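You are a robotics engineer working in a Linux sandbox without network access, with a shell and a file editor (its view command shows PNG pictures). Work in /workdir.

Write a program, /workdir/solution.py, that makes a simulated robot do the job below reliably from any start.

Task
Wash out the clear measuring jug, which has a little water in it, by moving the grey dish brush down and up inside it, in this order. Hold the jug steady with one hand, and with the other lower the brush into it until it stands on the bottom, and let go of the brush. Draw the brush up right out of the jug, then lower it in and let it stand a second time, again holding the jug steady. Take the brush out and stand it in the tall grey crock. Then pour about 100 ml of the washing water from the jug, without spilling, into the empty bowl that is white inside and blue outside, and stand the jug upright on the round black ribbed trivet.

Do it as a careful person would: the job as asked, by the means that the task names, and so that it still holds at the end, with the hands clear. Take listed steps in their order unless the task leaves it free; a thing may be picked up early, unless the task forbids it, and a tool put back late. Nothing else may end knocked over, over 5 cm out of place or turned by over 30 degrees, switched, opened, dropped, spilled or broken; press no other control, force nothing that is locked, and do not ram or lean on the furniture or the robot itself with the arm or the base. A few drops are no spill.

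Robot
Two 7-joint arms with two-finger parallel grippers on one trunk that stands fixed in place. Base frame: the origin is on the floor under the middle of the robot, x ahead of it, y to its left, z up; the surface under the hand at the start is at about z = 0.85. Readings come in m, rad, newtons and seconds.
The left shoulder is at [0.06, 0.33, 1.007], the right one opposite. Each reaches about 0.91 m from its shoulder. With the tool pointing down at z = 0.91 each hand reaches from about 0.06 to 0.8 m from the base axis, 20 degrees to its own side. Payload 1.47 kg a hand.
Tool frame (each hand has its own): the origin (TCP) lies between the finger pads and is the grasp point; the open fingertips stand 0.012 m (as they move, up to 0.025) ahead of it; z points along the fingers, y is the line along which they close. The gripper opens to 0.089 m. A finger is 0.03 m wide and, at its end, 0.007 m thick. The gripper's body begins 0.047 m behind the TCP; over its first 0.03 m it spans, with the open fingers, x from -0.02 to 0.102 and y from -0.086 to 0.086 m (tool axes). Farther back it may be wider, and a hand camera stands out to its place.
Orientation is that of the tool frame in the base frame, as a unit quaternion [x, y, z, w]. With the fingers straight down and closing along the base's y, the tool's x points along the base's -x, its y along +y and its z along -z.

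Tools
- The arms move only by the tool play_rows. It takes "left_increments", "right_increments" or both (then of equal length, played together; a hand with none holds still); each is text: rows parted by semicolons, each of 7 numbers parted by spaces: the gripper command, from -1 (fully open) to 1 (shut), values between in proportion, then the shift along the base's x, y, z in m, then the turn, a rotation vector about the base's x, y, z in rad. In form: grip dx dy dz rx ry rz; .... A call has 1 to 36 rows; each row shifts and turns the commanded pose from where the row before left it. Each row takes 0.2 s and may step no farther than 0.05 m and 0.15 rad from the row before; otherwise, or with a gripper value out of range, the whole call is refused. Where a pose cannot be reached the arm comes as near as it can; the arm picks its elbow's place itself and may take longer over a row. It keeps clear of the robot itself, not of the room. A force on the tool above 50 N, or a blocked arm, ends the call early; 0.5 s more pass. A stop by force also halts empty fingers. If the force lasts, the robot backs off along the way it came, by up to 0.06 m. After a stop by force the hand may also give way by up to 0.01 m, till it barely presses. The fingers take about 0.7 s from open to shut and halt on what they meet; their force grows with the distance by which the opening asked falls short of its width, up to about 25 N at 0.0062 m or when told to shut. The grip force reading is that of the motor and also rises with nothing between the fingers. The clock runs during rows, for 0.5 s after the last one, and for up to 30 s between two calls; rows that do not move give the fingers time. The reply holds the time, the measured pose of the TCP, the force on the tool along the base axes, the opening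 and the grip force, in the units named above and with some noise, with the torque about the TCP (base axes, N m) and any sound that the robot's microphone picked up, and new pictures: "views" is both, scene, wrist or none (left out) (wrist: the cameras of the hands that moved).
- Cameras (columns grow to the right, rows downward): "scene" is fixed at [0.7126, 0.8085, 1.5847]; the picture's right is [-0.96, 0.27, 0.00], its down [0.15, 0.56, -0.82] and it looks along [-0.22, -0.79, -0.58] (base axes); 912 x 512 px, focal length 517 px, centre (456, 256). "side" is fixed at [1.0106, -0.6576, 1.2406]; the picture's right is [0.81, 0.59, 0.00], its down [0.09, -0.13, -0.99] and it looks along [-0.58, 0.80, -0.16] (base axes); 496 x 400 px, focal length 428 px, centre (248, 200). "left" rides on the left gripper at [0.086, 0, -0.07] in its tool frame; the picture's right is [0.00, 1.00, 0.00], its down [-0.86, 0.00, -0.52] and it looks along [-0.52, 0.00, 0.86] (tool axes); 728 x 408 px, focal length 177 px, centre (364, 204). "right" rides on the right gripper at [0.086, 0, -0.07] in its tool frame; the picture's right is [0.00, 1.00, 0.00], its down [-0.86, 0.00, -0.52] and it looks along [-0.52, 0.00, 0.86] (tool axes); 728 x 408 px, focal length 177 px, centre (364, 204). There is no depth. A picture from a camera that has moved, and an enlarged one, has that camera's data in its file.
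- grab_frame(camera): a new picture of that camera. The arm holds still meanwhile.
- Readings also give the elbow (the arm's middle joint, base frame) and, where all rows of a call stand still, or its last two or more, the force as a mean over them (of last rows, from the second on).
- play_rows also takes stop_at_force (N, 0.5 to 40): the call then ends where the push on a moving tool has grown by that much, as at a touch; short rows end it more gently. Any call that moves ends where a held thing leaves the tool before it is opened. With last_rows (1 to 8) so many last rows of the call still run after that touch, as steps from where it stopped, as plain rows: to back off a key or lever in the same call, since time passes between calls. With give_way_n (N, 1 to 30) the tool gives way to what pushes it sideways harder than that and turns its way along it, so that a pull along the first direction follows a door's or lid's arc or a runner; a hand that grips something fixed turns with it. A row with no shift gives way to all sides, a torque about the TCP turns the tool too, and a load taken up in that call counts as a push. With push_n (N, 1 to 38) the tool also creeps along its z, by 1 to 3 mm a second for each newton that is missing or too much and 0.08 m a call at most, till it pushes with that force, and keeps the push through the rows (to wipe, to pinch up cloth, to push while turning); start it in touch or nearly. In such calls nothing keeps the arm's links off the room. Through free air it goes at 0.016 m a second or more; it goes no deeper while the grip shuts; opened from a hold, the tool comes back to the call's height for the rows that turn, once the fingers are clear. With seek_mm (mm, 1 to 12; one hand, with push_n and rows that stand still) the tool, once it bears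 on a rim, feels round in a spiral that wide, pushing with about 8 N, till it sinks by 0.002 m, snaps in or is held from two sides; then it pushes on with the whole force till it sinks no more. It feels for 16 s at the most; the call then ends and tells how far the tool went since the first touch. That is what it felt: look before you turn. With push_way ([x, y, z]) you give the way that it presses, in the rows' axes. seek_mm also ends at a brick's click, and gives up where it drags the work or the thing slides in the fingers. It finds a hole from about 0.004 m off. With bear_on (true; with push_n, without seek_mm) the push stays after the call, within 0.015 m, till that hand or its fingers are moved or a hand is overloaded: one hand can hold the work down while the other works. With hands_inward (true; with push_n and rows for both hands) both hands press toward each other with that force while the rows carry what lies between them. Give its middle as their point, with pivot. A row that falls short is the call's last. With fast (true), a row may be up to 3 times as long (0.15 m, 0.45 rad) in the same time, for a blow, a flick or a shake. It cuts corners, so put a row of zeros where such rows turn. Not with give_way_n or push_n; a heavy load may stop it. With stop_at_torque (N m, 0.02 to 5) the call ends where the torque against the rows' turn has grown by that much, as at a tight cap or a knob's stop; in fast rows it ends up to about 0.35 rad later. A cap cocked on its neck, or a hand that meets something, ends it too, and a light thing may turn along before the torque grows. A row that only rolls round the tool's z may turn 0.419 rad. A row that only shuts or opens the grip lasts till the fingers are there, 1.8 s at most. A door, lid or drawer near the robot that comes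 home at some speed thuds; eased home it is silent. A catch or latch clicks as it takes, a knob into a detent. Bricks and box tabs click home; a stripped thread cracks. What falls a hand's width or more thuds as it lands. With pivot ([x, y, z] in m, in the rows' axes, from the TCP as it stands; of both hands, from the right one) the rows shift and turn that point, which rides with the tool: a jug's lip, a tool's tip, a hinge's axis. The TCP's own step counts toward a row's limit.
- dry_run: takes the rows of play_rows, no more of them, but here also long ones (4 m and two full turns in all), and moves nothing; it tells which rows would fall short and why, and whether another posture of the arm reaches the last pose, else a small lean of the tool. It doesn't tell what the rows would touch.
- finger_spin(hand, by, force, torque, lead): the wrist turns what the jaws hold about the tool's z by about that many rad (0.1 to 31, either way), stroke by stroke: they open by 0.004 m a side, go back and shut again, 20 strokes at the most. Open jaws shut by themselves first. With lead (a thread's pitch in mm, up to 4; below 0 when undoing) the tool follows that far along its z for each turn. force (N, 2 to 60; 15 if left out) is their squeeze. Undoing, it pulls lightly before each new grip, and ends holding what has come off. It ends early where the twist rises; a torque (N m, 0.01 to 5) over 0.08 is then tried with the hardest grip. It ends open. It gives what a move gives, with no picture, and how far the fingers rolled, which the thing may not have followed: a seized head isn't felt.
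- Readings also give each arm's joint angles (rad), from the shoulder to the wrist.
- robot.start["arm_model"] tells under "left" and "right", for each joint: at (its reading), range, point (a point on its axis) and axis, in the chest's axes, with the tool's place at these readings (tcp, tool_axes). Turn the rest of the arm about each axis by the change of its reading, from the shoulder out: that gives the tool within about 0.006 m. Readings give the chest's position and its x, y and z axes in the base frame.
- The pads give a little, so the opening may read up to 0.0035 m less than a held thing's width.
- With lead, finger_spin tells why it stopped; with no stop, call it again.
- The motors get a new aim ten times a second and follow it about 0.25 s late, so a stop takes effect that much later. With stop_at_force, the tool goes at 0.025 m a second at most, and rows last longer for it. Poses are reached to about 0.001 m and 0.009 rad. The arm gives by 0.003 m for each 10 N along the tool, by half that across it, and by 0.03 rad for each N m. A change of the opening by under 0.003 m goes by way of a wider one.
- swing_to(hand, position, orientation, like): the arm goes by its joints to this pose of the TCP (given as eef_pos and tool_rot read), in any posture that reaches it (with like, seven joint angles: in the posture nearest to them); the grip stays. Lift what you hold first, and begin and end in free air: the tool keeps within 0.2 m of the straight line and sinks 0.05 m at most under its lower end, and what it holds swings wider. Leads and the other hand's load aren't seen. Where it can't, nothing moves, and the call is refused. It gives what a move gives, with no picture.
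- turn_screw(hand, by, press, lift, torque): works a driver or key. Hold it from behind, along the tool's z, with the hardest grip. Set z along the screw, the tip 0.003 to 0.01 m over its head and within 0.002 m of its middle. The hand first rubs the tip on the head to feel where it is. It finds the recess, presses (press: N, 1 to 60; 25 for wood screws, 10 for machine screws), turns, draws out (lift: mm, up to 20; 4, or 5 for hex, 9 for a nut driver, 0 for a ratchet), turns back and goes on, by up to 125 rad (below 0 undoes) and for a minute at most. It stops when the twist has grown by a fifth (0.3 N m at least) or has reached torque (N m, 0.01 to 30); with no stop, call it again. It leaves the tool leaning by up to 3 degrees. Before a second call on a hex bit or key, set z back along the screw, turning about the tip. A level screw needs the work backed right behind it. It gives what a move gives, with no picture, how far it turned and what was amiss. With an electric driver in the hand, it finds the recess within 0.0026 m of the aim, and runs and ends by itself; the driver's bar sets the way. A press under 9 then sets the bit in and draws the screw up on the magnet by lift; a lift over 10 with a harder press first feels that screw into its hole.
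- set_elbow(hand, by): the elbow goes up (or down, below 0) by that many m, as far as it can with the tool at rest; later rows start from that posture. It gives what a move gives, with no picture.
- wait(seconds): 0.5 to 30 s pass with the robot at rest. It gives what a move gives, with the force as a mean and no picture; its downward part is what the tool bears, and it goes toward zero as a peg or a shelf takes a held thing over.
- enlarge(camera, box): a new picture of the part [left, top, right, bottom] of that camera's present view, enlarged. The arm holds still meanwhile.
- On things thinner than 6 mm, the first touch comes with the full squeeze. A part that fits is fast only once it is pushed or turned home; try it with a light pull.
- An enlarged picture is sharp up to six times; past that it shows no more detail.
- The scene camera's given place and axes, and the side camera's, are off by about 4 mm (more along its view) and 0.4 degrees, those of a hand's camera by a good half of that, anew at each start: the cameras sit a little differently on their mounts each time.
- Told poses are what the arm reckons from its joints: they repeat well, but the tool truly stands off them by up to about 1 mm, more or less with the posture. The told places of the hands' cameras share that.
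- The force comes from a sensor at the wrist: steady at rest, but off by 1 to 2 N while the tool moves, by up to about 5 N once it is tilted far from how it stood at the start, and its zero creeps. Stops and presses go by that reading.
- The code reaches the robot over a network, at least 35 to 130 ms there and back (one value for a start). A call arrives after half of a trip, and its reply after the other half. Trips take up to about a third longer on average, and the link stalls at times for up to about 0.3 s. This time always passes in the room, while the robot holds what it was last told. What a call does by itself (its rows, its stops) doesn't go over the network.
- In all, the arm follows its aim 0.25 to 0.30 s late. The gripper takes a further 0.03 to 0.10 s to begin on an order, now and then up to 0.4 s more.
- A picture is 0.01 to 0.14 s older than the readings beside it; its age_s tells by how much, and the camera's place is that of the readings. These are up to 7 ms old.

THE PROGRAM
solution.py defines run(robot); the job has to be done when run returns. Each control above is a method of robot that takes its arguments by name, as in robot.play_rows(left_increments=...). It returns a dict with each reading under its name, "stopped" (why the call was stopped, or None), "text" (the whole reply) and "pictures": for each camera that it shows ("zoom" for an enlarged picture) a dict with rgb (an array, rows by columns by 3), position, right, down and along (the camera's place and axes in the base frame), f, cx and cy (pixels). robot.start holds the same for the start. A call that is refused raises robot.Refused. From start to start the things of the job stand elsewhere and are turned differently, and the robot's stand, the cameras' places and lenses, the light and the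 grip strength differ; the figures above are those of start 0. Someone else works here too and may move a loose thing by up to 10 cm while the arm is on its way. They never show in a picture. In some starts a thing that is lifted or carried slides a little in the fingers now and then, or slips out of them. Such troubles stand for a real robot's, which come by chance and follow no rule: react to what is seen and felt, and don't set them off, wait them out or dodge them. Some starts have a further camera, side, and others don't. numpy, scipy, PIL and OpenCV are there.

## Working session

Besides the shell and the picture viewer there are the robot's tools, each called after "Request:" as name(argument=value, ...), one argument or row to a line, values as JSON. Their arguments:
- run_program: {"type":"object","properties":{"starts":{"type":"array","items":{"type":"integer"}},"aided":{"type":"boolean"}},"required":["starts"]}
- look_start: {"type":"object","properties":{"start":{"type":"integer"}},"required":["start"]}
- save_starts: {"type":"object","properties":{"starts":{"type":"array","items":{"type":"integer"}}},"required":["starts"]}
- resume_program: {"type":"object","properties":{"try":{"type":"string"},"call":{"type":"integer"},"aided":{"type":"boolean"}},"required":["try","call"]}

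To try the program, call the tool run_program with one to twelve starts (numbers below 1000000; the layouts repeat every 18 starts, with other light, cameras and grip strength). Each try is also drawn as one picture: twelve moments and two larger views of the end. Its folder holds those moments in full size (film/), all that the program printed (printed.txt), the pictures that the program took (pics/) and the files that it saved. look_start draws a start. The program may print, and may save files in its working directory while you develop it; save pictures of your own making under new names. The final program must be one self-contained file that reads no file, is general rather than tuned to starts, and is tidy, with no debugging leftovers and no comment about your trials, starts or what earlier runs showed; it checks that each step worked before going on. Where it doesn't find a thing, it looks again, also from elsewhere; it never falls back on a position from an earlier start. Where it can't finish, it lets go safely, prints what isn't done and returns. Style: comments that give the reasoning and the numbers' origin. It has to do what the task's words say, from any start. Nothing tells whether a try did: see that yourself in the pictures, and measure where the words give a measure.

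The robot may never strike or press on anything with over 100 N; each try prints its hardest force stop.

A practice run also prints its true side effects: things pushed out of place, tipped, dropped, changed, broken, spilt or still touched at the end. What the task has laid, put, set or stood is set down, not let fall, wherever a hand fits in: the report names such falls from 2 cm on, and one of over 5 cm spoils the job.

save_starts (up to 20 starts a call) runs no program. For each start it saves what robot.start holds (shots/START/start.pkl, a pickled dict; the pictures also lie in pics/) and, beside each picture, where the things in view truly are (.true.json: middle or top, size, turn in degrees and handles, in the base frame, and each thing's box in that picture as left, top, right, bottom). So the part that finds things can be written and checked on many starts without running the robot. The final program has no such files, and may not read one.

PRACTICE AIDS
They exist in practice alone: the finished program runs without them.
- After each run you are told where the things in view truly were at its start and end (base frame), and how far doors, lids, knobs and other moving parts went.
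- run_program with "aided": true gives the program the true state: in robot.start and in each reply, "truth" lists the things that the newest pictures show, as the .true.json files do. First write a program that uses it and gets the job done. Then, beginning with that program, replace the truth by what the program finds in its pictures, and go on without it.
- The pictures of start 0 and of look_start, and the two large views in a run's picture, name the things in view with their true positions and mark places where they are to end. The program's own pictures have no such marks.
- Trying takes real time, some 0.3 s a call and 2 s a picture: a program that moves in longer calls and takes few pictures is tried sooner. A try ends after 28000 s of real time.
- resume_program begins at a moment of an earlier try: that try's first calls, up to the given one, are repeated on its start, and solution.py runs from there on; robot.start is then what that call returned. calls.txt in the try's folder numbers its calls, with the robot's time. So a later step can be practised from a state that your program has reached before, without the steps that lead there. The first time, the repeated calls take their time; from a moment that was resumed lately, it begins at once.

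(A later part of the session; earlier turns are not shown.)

View /tmp/m1.png

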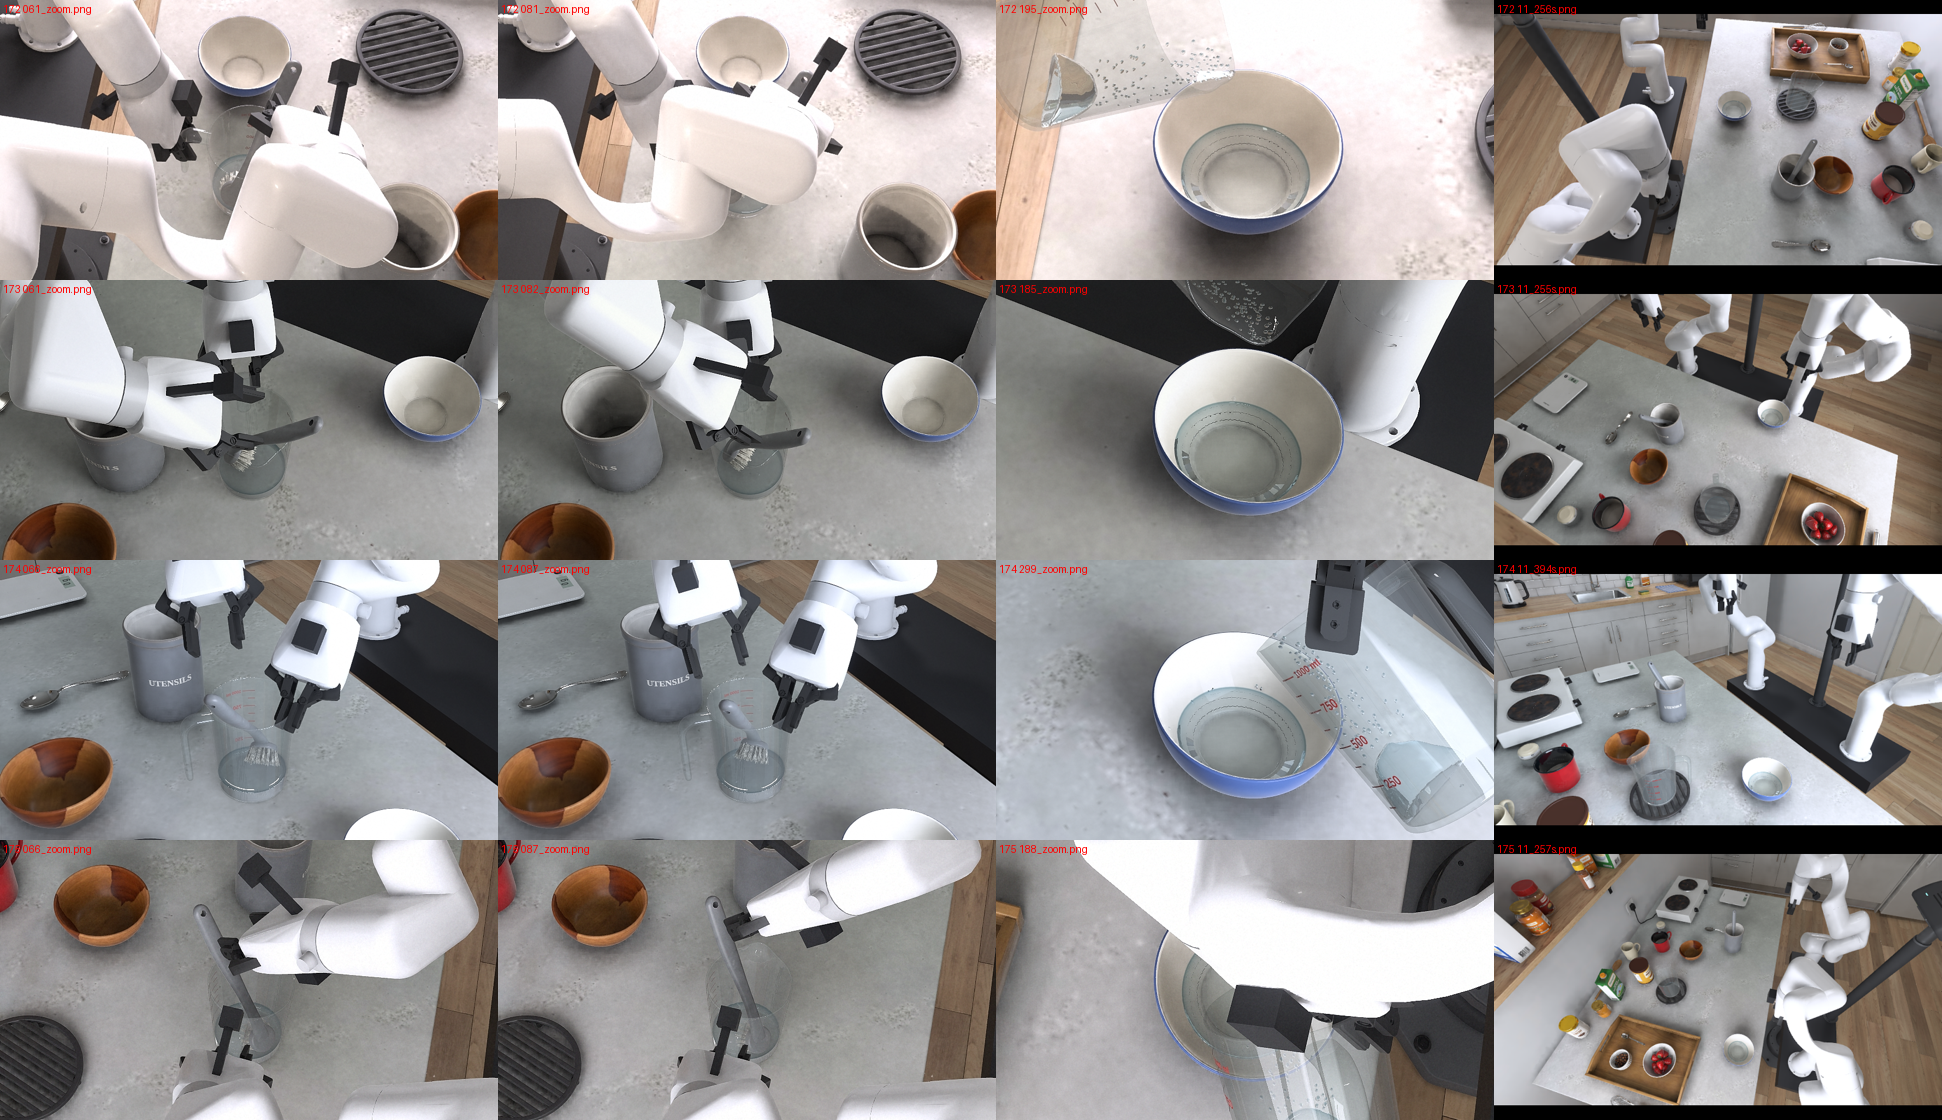

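View /tmp/m2.png

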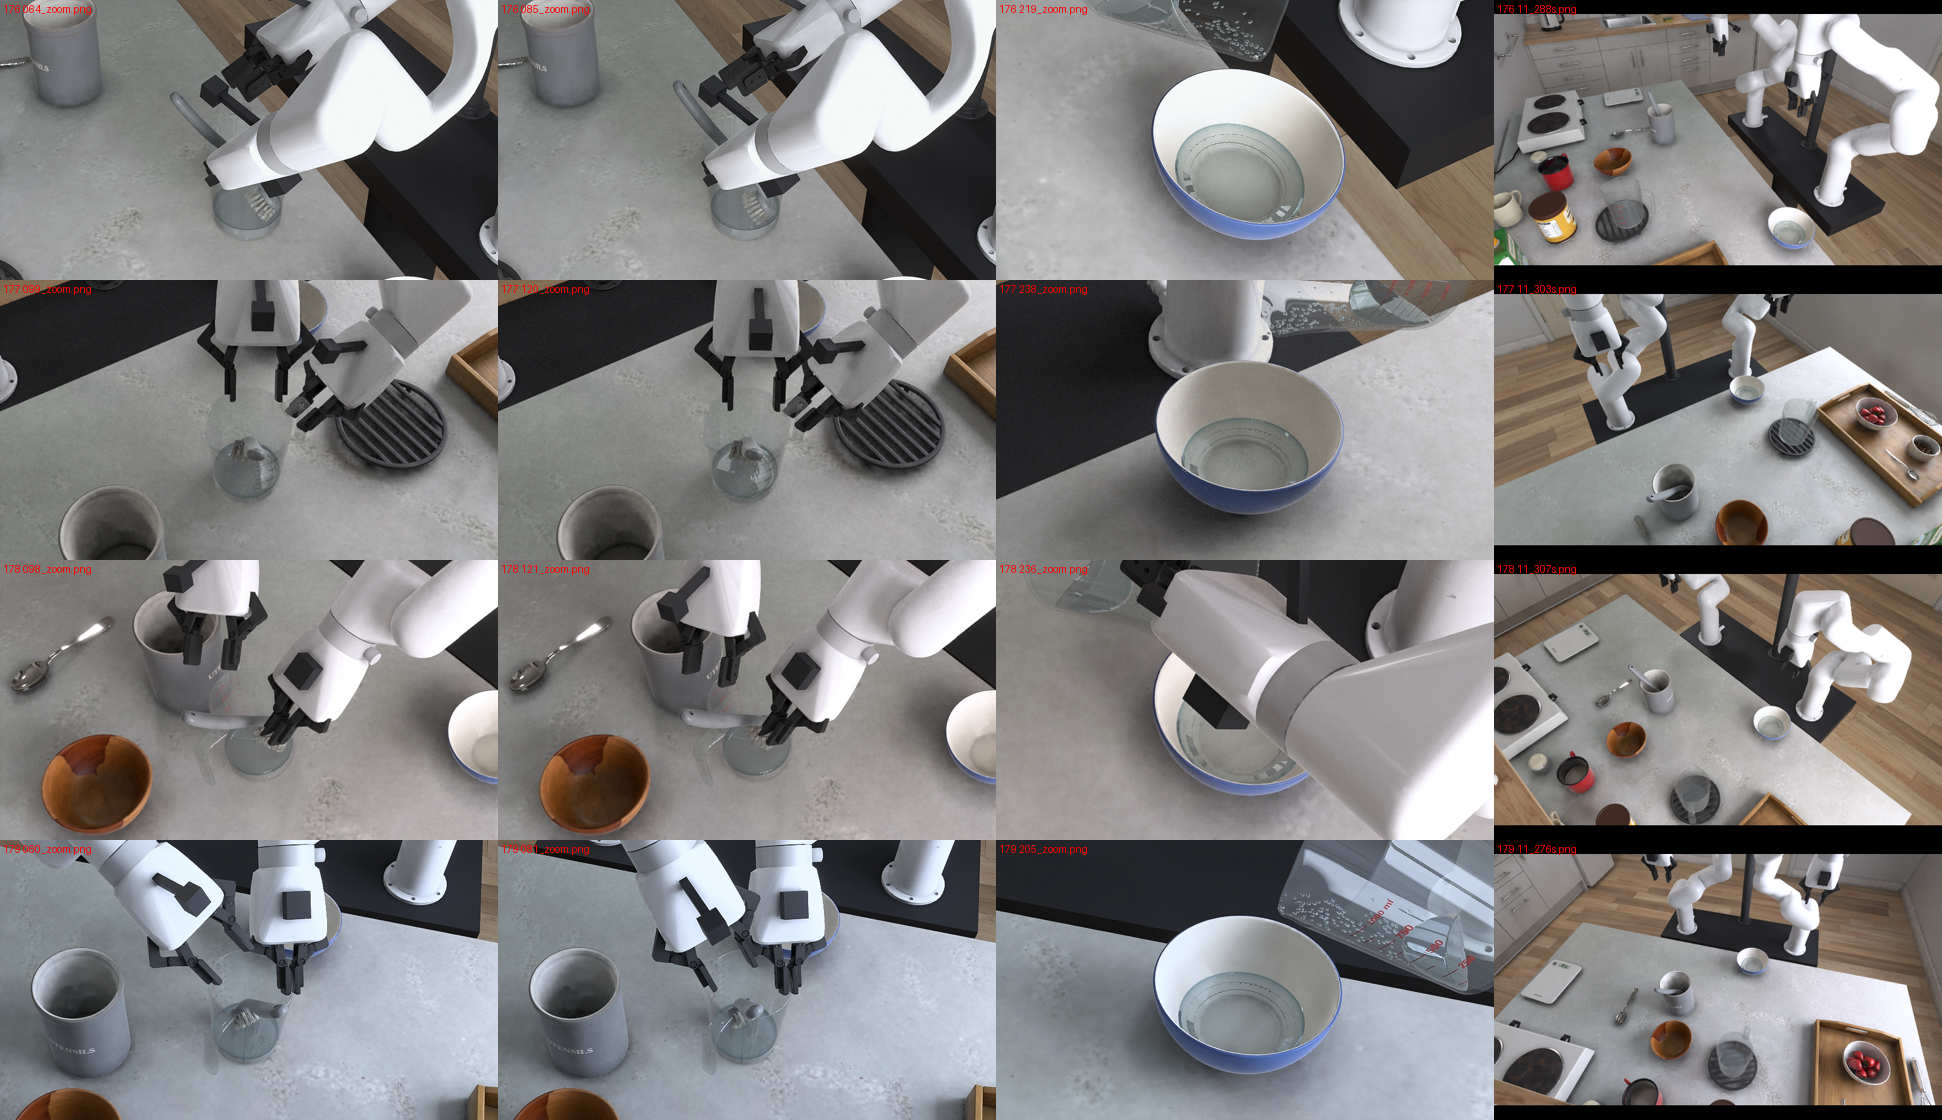

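View /tmp/m3.png

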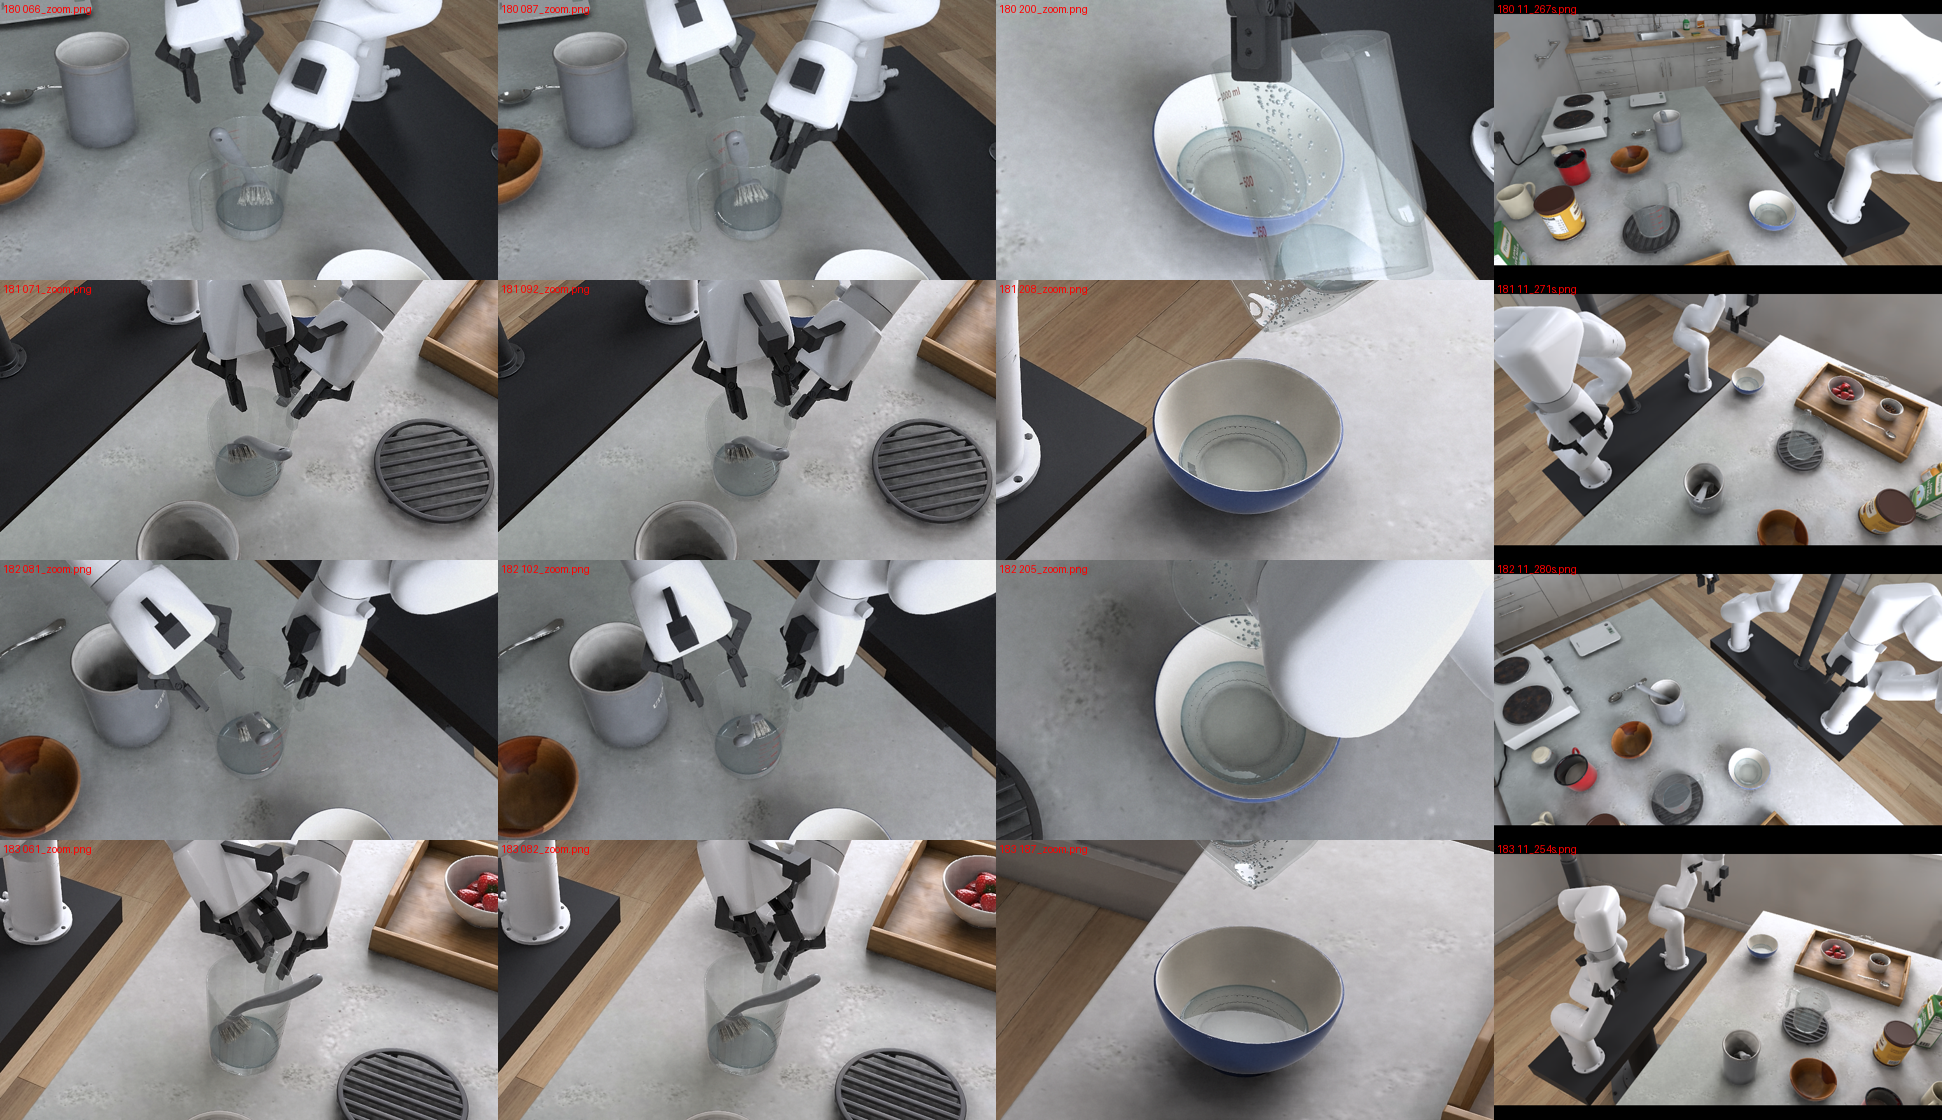

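View /workdir/runs/032_start174/film.png

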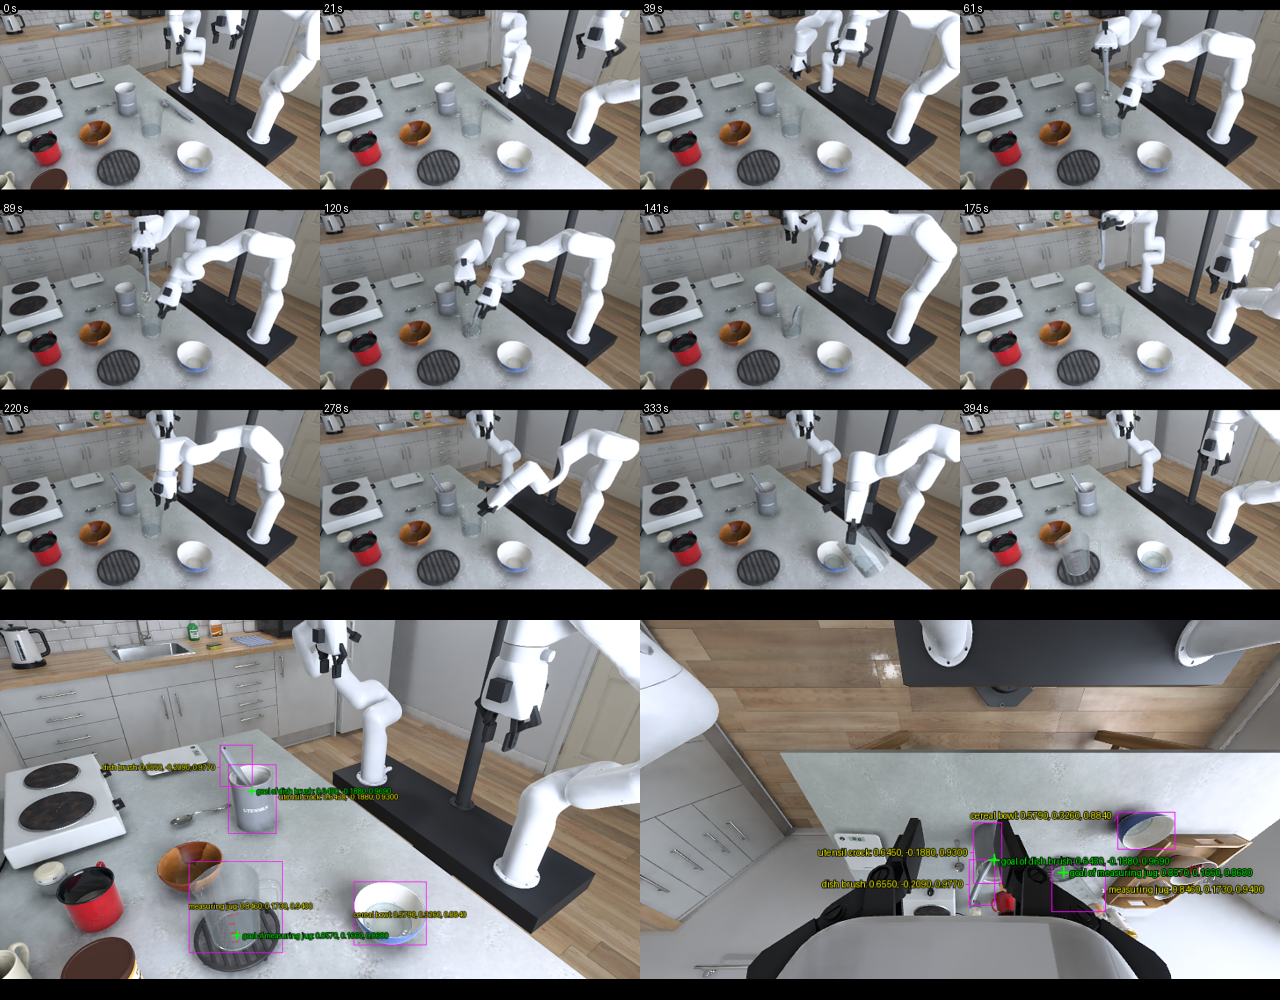

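```bash
cd /workdir; cmp solution.py runs/032_start183/solution.py && cmp solution.py runs/031_start160/solution.py && echo "same as run"; grep -nE '^(import|from) ' solution.py; grep -nE '\bopen\(|pickle|imread|imwrite|np\.(load|save)|truth|TODO|debug' solution.py; grep -n 'print(' solution.py; grep -H Trying runs/03[12]_start*/printed.txt; grep -h Done runs/03[12]_start*/printed.txt | grep -oE '[0-9]+' | sort -n | tr '\n' ' '
```

```text
same as run
8:import itertools
9:from collections import namedtuple
10:from contextlib import suppress
11:from copy import copy
12:from functools import lru_cache
14:import cv2
15:import numpy as np
16:from scipy.linalg import block_diag
17:from scipy.spatial.transform import Rotation
1960:                print(f"Trying to {aim}: {trouble}.")
1963:            print("Not done: " + "; ".join(aim for _, aim in steps[k:]) + ".")
1966:    print(f"{verdict}: the bowl holds about {job.poured:.0f} ml.")
runs/031_start161/printed.txt:Trying to stand the brush in the jug: the right hand missed the brush.
runs/031_start167/printed.txt:Trying to stand the brush in the jug: the brush slipped out of the right hand.
runs/031_start168/printed.txt:Trying to pour 100 ml into the bowl: the jug slid in the fingers.
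runs/031_start171/printed.txt:Trying to stand the brush in the jug: the brush has been moved.
runs/032_start174/printed.txt:Trying to stand the brush in the crock: the brush slipped out of the right hand.
runs/032_start174/printed.txt:Trying to stand the brush in the crock: the right hand cannot get to the brush.
runs/032_start174/printed.txt:Trying to pour 100 ml into the bowl: the jug slid in the fingers.
runs/032_start177/printed.txt:Trying to stand the brush in the jug: the brush slipped out of the right hand.
runs/032_start178/printed.txt:Trying to stand the brush in the jug: the brush has been moved.
94 94 94 94 94 95 95 95 96 96 96 97 97 97 97 98 98 99 99 100 100 101 101 105 
```

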